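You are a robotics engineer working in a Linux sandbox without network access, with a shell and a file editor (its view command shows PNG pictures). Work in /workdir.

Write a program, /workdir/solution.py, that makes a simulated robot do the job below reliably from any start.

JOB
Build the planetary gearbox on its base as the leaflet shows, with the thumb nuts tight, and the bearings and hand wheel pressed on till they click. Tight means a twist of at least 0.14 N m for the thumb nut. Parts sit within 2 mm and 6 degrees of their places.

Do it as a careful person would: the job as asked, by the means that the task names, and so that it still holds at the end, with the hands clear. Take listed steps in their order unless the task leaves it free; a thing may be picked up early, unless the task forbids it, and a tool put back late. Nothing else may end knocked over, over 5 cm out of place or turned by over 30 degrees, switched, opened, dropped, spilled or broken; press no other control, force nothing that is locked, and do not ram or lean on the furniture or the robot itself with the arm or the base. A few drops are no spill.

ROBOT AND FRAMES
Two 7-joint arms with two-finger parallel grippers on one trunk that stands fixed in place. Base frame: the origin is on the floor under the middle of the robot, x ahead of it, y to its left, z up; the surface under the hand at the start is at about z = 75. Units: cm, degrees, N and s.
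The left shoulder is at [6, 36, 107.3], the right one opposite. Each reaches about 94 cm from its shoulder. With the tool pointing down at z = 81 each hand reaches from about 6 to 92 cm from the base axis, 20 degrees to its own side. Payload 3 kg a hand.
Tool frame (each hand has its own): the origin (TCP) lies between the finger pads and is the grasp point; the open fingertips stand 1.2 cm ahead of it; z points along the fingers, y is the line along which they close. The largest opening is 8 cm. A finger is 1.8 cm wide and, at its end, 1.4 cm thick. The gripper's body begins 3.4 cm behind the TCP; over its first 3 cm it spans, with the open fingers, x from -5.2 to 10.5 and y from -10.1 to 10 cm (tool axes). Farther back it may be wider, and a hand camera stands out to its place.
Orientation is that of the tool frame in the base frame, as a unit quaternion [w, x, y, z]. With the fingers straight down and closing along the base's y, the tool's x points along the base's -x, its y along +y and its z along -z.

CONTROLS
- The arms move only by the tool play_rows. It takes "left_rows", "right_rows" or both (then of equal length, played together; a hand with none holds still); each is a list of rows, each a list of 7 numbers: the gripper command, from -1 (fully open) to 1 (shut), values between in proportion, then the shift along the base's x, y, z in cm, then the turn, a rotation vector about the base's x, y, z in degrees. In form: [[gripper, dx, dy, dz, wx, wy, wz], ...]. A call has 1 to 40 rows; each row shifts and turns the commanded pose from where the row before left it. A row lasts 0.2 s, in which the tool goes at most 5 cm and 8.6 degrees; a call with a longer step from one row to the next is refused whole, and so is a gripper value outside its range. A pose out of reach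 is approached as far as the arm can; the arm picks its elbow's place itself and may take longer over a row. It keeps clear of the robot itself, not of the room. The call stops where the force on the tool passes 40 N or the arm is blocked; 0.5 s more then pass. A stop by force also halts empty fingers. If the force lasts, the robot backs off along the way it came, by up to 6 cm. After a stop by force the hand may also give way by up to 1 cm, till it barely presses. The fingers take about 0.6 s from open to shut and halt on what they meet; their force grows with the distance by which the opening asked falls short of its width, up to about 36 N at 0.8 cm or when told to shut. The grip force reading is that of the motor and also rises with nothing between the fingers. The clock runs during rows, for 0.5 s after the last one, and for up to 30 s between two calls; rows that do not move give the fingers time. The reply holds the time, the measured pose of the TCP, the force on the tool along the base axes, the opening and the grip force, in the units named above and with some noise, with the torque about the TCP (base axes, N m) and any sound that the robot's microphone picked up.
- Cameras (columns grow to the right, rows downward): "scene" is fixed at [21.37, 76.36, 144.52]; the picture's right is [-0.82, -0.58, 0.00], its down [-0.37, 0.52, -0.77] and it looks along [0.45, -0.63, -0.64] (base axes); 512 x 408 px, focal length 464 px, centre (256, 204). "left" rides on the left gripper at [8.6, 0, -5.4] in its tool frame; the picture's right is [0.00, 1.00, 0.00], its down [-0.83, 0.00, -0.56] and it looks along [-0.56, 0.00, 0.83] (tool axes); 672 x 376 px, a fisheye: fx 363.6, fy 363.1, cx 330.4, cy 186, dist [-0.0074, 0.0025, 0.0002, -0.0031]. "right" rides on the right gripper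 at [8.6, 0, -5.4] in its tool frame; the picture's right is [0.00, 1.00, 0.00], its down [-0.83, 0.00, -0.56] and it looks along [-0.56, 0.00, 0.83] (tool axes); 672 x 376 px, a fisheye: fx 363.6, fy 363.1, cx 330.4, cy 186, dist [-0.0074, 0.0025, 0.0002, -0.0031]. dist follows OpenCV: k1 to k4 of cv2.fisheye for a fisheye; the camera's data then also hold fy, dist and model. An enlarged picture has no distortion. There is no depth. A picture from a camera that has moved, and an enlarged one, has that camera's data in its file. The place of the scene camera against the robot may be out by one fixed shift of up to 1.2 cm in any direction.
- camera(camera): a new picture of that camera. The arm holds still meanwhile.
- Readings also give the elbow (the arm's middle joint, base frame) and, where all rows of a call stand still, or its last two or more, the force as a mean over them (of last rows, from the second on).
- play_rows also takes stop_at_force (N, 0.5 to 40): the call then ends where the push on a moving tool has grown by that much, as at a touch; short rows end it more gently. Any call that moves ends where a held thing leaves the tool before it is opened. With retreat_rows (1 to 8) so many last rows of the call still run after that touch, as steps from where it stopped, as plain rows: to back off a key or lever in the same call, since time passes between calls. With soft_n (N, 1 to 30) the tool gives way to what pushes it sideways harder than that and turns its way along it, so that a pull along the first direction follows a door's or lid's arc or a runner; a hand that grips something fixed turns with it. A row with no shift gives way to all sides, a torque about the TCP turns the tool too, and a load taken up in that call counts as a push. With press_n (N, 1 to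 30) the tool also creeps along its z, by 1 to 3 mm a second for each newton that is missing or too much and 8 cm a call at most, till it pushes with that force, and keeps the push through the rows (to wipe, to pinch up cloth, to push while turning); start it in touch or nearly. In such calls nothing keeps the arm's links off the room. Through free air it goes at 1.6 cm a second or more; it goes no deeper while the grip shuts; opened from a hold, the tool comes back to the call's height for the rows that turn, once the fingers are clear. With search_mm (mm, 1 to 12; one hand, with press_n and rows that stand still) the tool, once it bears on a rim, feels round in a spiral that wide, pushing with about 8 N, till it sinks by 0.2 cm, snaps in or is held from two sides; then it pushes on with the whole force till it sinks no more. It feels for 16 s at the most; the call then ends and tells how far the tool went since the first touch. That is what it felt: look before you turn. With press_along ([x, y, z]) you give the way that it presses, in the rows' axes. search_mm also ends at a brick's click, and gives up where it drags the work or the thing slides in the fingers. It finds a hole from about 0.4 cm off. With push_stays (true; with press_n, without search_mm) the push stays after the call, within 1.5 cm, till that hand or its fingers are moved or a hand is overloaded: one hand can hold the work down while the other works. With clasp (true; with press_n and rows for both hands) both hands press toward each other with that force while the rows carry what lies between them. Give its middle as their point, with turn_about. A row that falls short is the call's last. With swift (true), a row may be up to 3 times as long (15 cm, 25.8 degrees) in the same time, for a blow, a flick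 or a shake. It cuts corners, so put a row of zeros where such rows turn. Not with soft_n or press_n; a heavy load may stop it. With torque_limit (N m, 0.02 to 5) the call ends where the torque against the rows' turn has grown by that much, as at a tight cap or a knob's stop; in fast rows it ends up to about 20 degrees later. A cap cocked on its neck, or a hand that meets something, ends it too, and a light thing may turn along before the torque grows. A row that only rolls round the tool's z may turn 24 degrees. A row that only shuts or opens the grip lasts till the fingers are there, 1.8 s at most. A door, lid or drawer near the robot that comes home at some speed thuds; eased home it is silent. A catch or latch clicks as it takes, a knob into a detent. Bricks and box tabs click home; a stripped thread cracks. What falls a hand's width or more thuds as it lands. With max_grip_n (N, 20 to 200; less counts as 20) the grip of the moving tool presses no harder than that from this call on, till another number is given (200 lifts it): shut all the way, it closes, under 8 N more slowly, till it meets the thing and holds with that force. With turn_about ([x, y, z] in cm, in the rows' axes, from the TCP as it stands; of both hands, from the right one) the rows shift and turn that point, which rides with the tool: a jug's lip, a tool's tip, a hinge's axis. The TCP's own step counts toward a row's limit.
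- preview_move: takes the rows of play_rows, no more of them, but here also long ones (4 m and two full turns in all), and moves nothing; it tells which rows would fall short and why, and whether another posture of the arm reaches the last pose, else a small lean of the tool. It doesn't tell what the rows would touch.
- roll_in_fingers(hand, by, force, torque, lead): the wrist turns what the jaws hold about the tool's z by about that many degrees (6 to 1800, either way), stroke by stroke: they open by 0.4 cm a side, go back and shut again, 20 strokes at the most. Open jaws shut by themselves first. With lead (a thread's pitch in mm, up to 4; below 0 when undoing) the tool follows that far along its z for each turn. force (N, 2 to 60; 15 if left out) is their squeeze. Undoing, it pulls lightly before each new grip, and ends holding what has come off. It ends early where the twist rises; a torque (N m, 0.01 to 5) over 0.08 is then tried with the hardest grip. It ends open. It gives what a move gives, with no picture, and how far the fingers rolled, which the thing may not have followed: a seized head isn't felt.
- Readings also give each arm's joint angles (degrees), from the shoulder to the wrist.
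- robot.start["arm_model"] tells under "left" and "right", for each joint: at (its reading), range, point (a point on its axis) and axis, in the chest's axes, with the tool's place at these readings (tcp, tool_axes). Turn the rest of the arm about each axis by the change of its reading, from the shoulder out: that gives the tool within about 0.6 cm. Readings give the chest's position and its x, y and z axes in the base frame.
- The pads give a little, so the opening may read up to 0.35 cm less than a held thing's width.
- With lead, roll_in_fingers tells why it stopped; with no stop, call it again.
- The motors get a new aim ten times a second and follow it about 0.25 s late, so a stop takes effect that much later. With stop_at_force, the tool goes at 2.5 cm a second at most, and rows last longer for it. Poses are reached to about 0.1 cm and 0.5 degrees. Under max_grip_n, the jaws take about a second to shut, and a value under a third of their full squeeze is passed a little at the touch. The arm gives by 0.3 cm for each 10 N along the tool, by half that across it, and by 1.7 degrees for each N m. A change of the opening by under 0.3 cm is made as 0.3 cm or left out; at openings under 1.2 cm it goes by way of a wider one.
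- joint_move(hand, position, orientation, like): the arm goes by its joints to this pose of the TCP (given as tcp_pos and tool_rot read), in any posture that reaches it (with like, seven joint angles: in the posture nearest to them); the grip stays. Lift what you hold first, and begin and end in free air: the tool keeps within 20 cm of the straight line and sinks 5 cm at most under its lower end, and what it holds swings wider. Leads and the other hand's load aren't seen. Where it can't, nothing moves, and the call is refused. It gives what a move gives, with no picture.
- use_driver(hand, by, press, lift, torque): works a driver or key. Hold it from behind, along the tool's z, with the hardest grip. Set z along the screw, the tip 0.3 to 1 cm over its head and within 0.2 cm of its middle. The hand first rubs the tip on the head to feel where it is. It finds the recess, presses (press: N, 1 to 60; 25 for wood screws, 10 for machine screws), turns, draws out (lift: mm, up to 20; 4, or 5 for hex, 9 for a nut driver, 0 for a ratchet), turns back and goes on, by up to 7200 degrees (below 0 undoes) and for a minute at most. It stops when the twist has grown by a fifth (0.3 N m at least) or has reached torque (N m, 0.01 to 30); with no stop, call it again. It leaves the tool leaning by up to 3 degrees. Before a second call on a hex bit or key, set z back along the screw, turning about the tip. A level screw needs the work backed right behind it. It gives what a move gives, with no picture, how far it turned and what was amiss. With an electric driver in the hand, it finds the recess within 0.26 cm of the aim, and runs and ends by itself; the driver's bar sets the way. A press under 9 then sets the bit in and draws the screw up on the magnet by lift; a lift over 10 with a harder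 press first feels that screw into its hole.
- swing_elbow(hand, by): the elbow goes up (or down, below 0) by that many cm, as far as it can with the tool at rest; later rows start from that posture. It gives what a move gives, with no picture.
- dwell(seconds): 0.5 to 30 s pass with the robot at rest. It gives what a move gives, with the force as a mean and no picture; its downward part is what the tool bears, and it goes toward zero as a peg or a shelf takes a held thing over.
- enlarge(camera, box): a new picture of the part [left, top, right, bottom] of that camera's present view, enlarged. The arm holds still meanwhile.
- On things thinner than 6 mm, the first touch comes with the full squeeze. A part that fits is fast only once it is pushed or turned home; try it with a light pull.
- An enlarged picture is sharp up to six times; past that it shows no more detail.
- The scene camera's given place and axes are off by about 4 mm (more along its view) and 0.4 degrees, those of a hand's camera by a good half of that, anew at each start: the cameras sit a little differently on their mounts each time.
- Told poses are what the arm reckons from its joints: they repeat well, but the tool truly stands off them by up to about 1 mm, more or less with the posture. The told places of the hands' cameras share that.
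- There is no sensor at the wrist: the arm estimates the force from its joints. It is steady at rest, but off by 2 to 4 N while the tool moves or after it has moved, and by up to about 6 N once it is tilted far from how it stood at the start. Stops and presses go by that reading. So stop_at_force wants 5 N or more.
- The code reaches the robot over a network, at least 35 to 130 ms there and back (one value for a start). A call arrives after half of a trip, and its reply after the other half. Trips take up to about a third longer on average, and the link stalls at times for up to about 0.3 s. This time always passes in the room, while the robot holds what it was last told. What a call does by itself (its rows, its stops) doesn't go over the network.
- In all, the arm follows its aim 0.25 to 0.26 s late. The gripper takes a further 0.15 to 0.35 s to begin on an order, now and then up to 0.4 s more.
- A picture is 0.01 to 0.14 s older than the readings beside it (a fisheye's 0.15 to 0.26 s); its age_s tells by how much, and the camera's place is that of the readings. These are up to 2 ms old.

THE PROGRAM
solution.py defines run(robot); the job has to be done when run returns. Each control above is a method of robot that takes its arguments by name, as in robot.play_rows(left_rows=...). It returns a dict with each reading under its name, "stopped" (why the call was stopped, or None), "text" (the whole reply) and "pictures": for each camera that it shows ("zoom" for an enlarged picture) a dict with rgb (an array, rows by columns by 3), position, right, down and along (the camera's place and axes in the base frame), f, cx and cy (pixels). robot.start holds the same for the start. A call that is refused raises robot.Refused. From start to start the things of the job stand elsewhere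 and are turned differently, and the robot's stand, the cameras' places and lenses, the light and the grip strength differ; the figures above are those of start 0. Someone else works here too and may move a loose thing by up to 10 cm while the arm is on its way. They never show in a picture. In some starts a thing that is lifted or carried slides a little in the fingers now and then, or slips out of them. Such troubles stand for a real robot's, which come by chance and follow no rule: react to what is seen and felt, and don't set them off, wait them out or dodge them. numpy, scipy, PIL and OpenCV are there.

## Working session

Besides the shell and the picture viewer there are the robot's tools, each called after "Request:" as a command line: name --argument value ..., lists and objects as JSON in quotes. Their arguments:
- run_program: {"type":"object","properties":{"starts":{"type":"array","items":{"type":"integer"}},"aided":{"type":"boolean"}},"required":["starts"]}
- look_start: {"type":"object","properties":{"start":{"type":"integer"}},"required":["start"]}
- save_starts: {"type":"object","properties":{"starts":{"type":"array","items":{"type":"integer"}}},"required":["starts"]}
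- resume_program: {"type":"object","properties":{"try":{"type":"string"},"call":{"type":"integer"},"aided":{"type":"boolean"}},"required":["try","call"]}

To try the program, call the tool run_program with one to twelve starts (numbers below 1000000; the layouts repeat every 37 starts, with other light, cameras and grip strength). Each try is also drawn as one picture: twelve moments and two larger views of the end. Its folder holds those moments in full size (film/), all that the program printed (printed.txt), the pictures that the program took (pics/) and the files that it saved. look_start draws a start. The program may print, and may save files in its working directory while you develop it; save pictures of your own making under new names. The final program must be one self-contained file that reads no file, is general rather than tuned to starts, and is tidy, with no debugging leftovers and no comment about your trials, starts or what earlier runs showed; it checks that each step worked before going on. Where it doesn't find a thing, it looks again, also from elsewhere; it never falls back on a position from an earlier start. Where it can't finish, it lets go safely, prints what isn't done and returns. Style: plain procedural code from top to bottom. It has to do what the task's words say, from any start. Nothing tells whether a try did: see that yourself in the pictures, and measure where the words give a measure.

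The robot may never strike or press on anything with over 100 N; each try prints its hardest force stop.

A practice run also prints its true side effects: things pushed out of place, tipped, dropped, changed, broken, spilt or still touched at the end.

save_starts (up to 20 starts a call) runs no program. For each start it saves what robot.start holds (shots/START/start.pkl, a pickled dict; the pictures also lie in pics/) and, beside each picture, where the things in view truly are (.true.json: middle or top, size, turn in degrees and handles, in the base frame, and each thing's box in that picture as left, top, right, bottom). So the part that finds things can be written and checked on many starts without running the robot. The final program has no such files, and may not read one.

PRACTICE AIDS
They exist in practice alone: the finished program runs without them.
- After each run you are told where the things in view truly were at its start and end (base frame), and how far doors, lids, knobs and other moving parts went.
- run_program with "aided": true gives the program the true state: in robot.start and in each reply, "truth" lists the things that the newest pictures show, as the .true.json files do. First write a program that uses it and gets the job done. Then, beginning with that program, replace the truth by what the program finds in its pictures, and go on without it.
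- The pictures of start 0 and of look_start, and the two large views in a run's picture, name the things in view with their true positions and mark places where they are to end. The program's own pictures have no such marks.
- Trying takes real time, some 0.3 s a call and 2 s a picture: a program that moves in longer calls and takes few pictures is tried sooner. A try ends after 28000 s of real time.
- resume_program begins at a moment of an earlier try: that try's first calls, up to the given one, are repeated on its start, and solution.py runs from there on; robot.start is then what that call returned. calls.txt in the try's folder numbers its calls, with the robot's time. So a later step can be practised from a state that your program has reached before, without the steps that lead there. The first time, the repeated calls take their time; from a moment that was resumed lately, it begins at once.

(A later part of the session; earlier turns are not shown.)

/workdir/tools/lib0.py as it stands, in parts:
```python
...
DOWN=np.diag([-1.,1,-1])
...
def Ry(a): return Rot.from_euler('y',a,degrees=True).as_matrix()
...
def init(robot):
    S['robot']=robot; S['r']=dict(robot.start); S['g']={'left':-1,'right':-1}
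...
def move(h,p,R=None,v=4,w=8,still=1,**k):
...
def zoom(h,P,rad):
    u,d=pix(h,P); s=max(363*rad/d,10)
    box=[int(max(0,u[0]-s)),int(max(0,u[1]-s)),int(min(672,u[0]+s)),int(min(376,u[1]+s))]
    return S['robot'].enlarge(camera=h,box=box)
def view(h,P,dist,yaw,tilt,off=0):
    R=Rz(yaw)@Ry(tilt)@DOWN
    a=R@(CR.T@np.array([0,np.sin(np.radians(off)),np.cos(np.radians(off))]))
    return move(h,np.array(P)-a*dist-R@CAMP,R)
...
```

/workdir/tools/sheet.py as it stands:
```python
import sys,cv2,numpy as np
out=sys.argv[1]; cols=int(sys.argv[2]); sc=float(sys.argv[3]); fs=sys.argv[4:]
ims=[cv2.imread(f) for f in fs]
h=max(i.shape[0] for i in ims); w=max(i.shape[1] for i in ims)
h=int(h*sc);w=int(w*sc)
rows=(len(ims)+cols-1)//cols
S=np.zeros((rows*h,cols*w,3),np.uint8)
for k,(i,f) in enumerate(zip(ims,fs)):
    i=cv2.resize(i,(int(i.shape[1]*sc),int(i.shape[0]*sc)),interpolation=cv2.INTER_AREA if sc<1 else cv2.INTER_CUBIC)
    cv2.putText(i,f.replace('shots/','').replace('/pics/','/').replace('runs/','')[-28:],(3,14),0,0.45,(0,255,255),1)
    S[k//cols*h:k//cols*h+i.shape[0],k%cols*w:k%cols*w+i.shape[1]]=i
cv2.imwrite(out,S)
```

View /workdir/tmp/a.png

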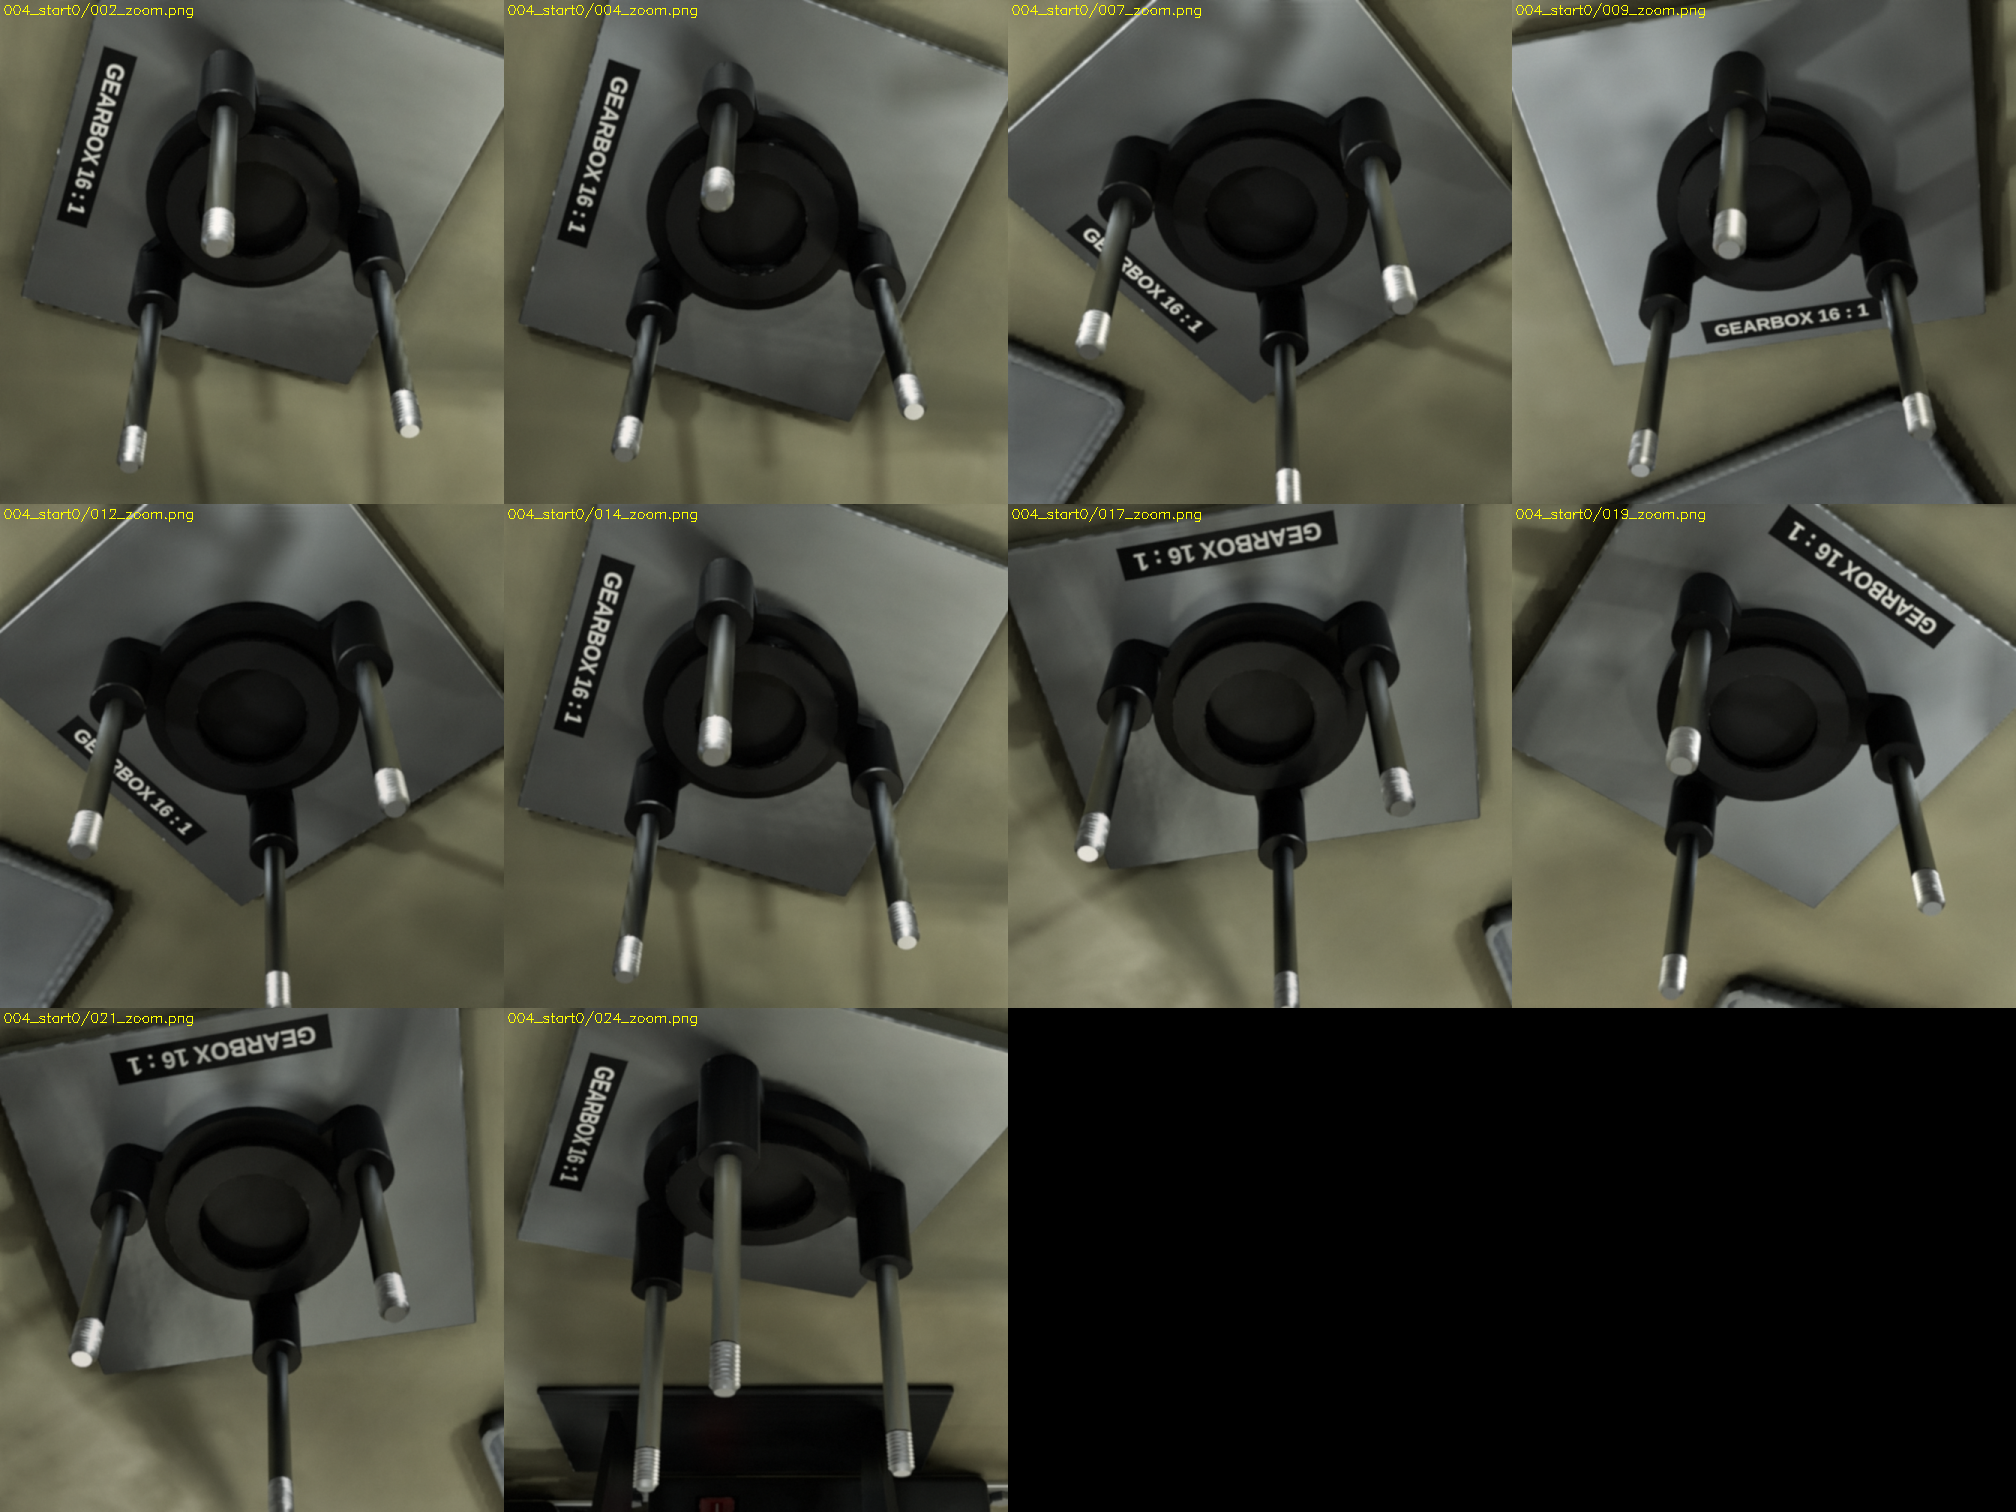

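View /workdir/tmp/b.png

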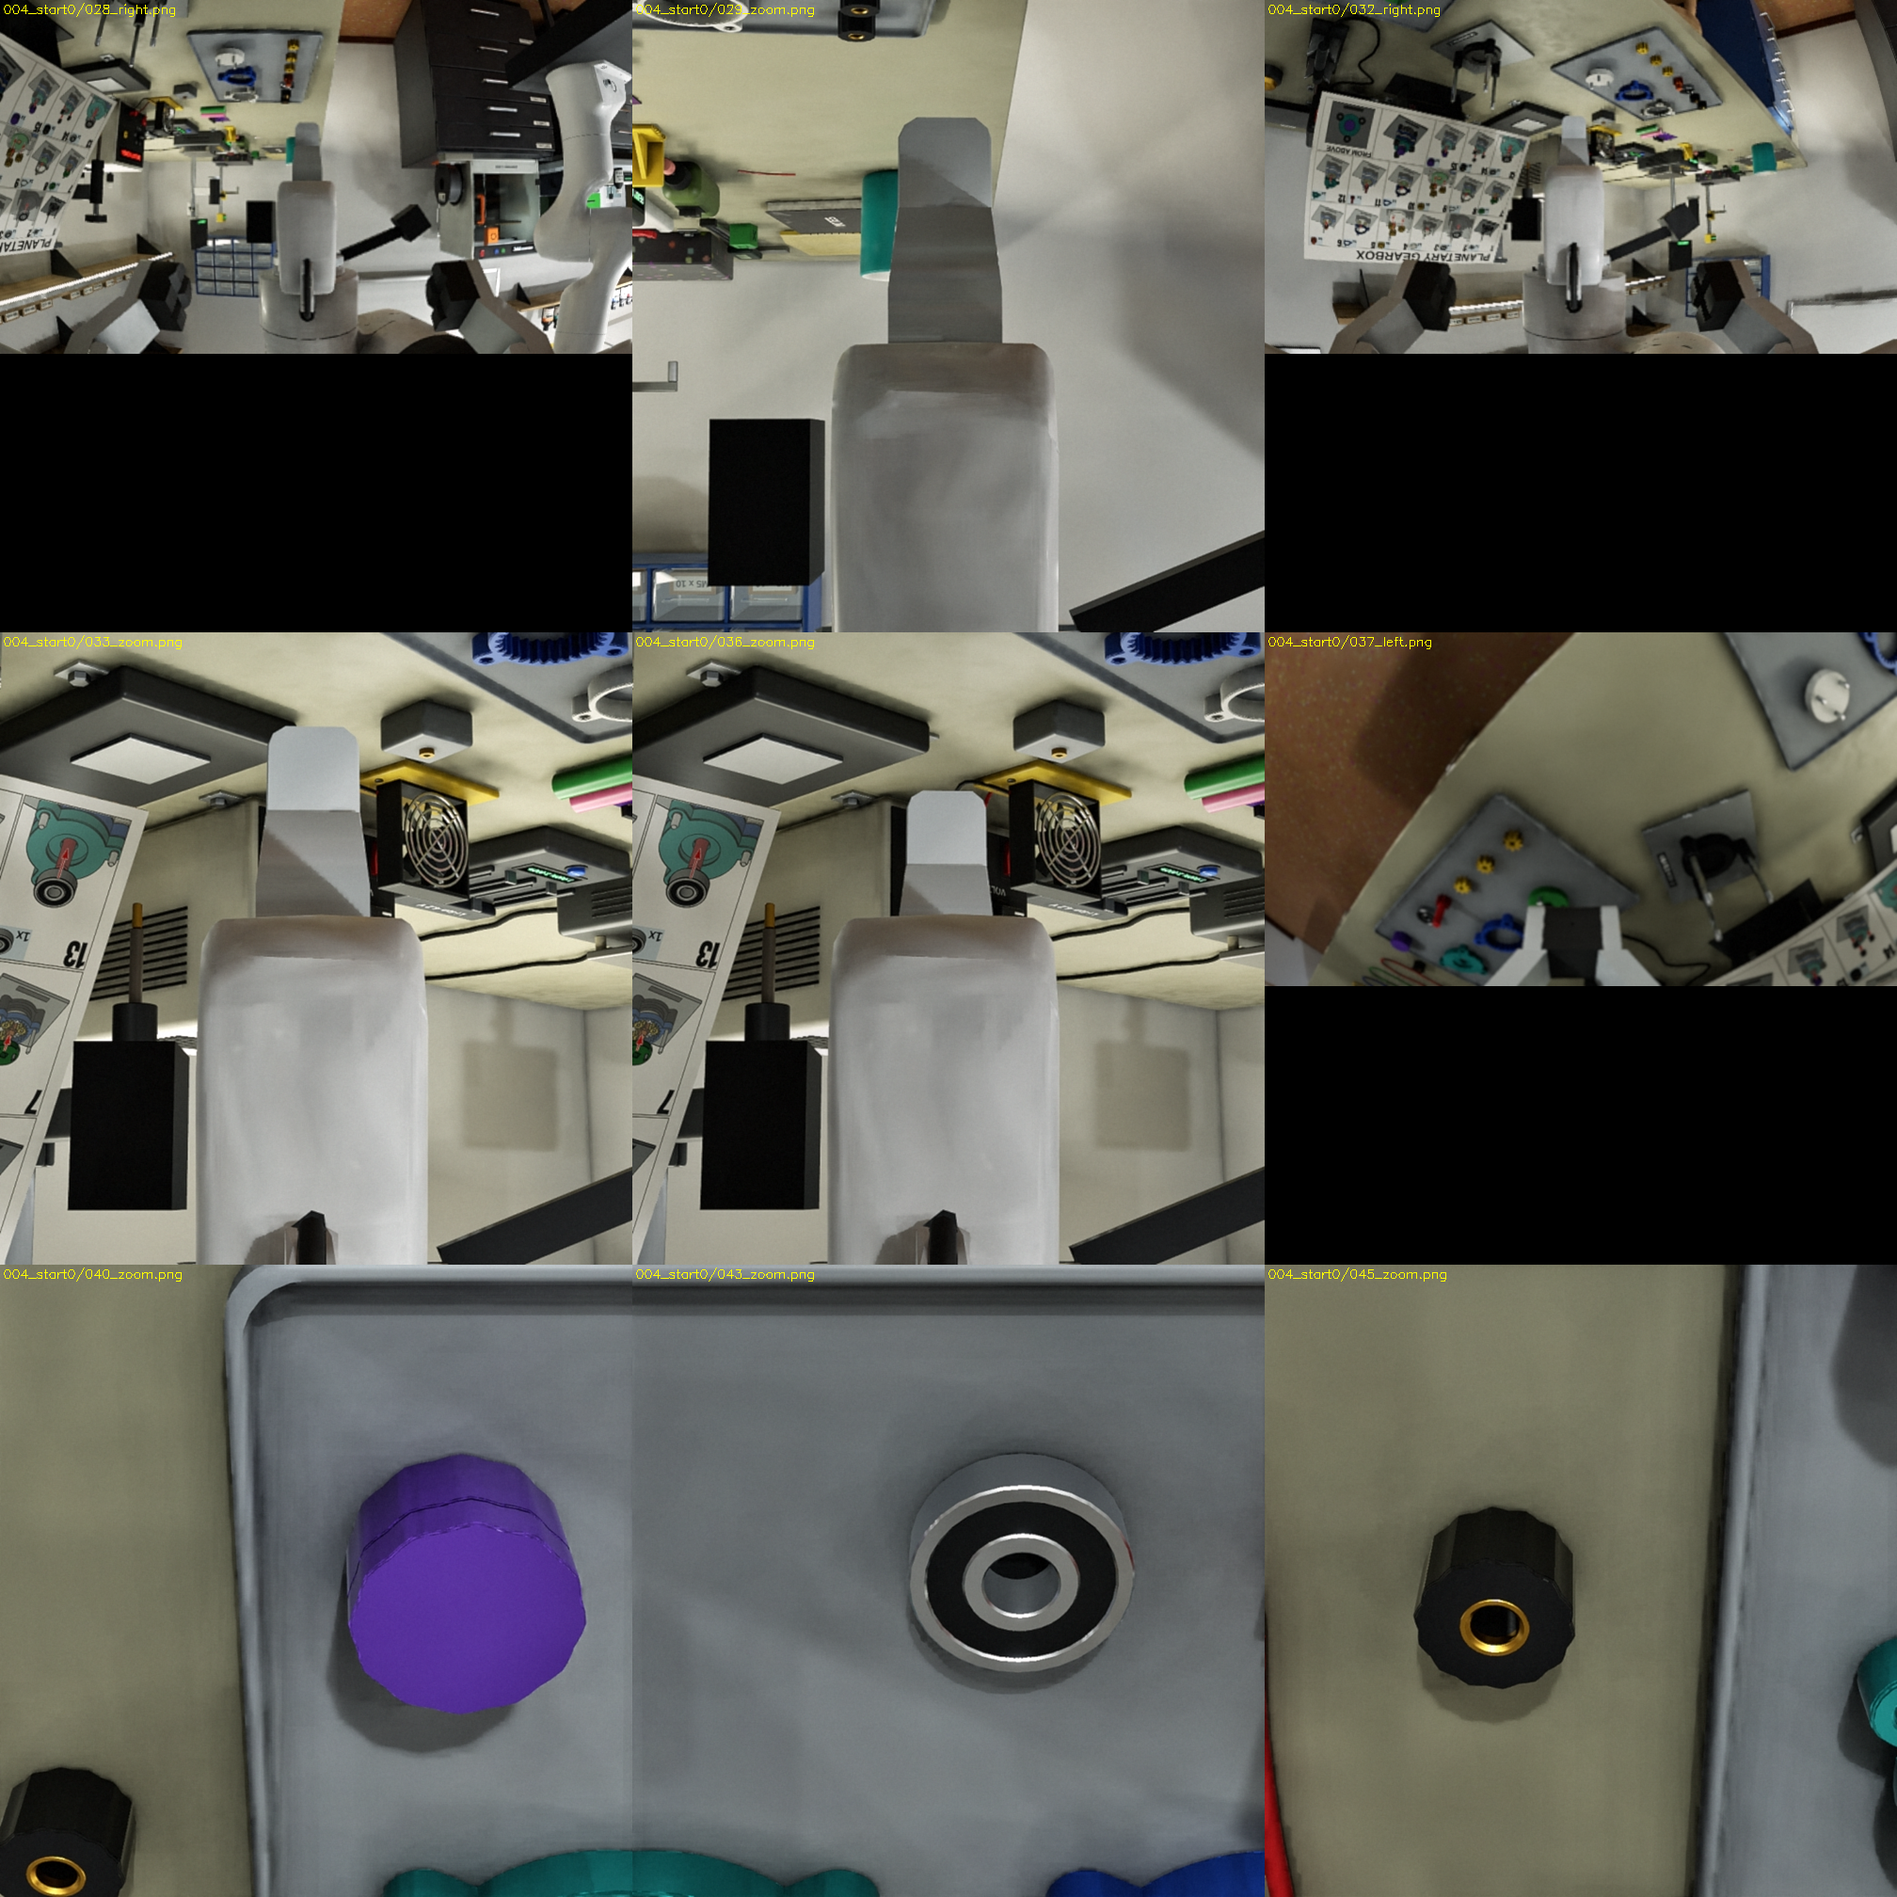

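```bash
cd /workdir; cat > tools/e2.py <<'E'
def run(robot):
    init(robot)
    L=[('planet',[64.3,30.3,76.3],1.3),('sun',[65.8,43.7,76.6],1.6),('lb',[66.4,48.2,76],1.9),('nut',[66.95,52.7,76.2],1.5),('carrier',[74.4,32.2,77],2.9),('ring',[75.4,42.6,76.2],4.7),('spacer',[76.6,53.1,76.2],4.7)]
    Rr=[('input',[66,-11.5,77.4],2.6),('ucarrier',[74.4,-2.4,76.4],2.7),('cover',[75.7,-22,76],4.7),('sb',[66,-16.1,76],1.8),('wheel',[66.3,-26.8,76.3],2.0)]
    for h,LL in (('left',L),('right',Rr)):
      for n,P,rad in LL:
        for yaw,tilt,dist in [(0,34,17),(0,-20,17),(70,0,17),(-70,0,17)]:
            r=view(h,P,dist,yaw,tilt); robot.dwell(seconds=0.5)
            z=zoom(h,P,rad)
            print(h,n,yaw,tilt,r['stopped'],[k for k in r if 'reach' in k])
      move(h,[55,30 if h=='left' else -30,100],DOWN)
    h='left'
    view(h,[81.6,14,79],22,0,0)
    for yaw,tilt in ((20,-45),(-40,-45)):
        view(h,[81.6,14,79.5],22,yaw,tilt); robot.dwell(seconds=0.5); zoom(h,[81.6,14,79.5],6); zoom(h,[81.6,14,77],3.5)
    view(h,[74.4,32.2,77],22,0,-20)
    move(h,[58,32.2,82],Ry(-50)@DOWN); robot.dwell(seconds=0.5); robot.camera(camera=h); zoom(h,[74.4,32.2,77],3)
E
cat tools/lib0.py tools/e2.py > solution.py
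```

```text
(no output)
```

Request:
run_program --starts '[0]'

```text
start 0: the program ran to its end; ended at 223 s after 160 calls; force stops 0; side effects: none; picture: runs/005_start0/film.png
truly, at the start (base frame, cm): gearbox base middle [81.6, 14.0, 79.4], turned -20.0 degrees; output carrier middle [74.4, 32.2, 76.9], turned -97.0 degrees; upper carrier middle [74.4, -2.4, 76.4], turned 73.0 degrees; planet gear middle [65.3, 39.2, 76.0], turned -97.0 degrees; planet gear middle [64.8, 34.8, 76.0], turned -80.0 degrees; planet gear middle [64.3, 30.3, 76.0], turned -63.0 degrees; ring gear middle [75.4, 42.6, 76.0], turned -97.0 degrees; planet gear middle [66.0, 2.0, 76.0], turned -90.0 degrees; planet gear middle [66.0, -2.5, 76.0], turned -73.0 degrees; planet gear middle [66.0, -7.0, 76.0], turned -56.0 degrees; ring gear middle [75.7, -11.5, 76.0], turned -90.0 degrees; sun gear middle [65.8, 43.7, 76.5], turned -97.0 degrees; input gear middle [66.0, -11.5, 77.5], turned -90.0 degrees; spacer ring middle [76.6, 53.1, 76.0], turned -97.0 degrees; gearbox cover middle [75.7, -22.0, 75.9], turned -90.0 degrees; large bearing middle [66.4, 48.2, 75.8], turned -97.0 degrees
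truly, at the end (base frame, cm): gearbox base middle [81.6, 14.0, 79.4], turned -20.0 degrees; output carrier middle [74.4, 32.2, 76.9], turned -97.0 degrees; upper carrier middle [74.4, -2.4, 76.4], turned 73.0 degrees; planet gear middle [65.3, 39.2, 76.0], turned -97.0 degrees; planet gear middle [64.8, 34.8, 76.0], turned -80.0 degrees; planet gear middle [64.3, 30.3, 76.0], turned -63.0 degrees; ring gear middle [75.4, 42.6, 76.0], turned -97.0 degrees; planet gear middle [66.0, 2.0, 76.0], turned -90.0 degrees; planet gear middle [66.0, -2.5, 76.0], turned -73.0 degrees; planet gear middle [66.0, -7.0, 76.0], turned -56.0 degrees; ring gear middle [75.7, -11.5, 76.0], turned -90.0 degrees; sun gear middle [65.8, 43.7, 76.5], turned -97.0 degrees; input gear middle [66.0, -11.5, 77.5], turned -90.0 degrees; spacer ring middle [76.6, 53.1, 76.0], turned -97.0 degrees; gearbox cover middle [75.7, -22.0, 75.9], turned -90.0 degrees; large bearing middle [66.4, 48.2, 75.8], turned -97.0 degrees
left planet 0 34 None []
left planet 0 -20 None []
left planet 70 0 None []
left planet -70 0 None []
left sun 0 34 None []
left sun 0 -20 None []
left sun 70 0 None []
left sun -70 0 None []
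left lb 0 34 None []
left lb 0 -20 None []
left lb 70 0 None []
left lb -70 0 None []
left nut 0 34 None []
left nut 0 -20 None []
left nut 70 0 None []
left nut -70 0 None []
left carrier 0 34 None ['left hand out of reach, approached as far as the arm can']
left carrier 0 -20 None []
left carrier 70 0 None []
left carrier -70 0 None []
left ring 0 34 None ['left hand out of reach, approached as far as the arm can']
left ring 0 -20 None []
left ring 70 0 None []
left ring -70 0 None []
left spacer 0 34 None ['left hand out of reach, approached as far as the arm can']
left spacer 0 -20 None []
left spacer 70 0 None []
left spacer -70 0 None []
right input 0 34 None []
right input 0 -20 None []
right input 70 0 None []
right input -70 0 None []
right ucarrier 0 34 None ['right hand out of reach, approached as far as the arm can']
right ucarrier 0 -20 None []
right ucarrier 70 0 None []
right ucarrier -70 0 None []
right cover 0 34 None ['right hand out of reach, approached as far as the arm can']
right cover 0 -20 None []
right cover 70 0 None []
right cover -70 0 None []
right sb 0 34 None []
right sb 0 -20 None []
right sb 70 0 None []
right sb -70 0 None []
right wheel 0 34 None []
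right wheel 0 -20 None []
right wheel 70 0 None []
right wheel -70 0 None []
```

```bash
cd /workdir; fs=$(ls runs/005_start0/pics/*zoom.png); echo "$fs" | wc -l; python3 tools/sheet.py tmp/a.png 4 0.72 $(echo "$fs" | head -16);python3 tools/sheet.py tmp/b.png 4 0.72 $(echo "$fs" | sed -n 17,32p); python3 tools/sheet.py tmp/c.png 4 0.72 $(echo "$fs" | sed -n 33,48p); python3 tools/sheet.py tmp/d.png 3 0.95 $(echo "$fs" | sed -n 49,60p)
```

```text
53
```

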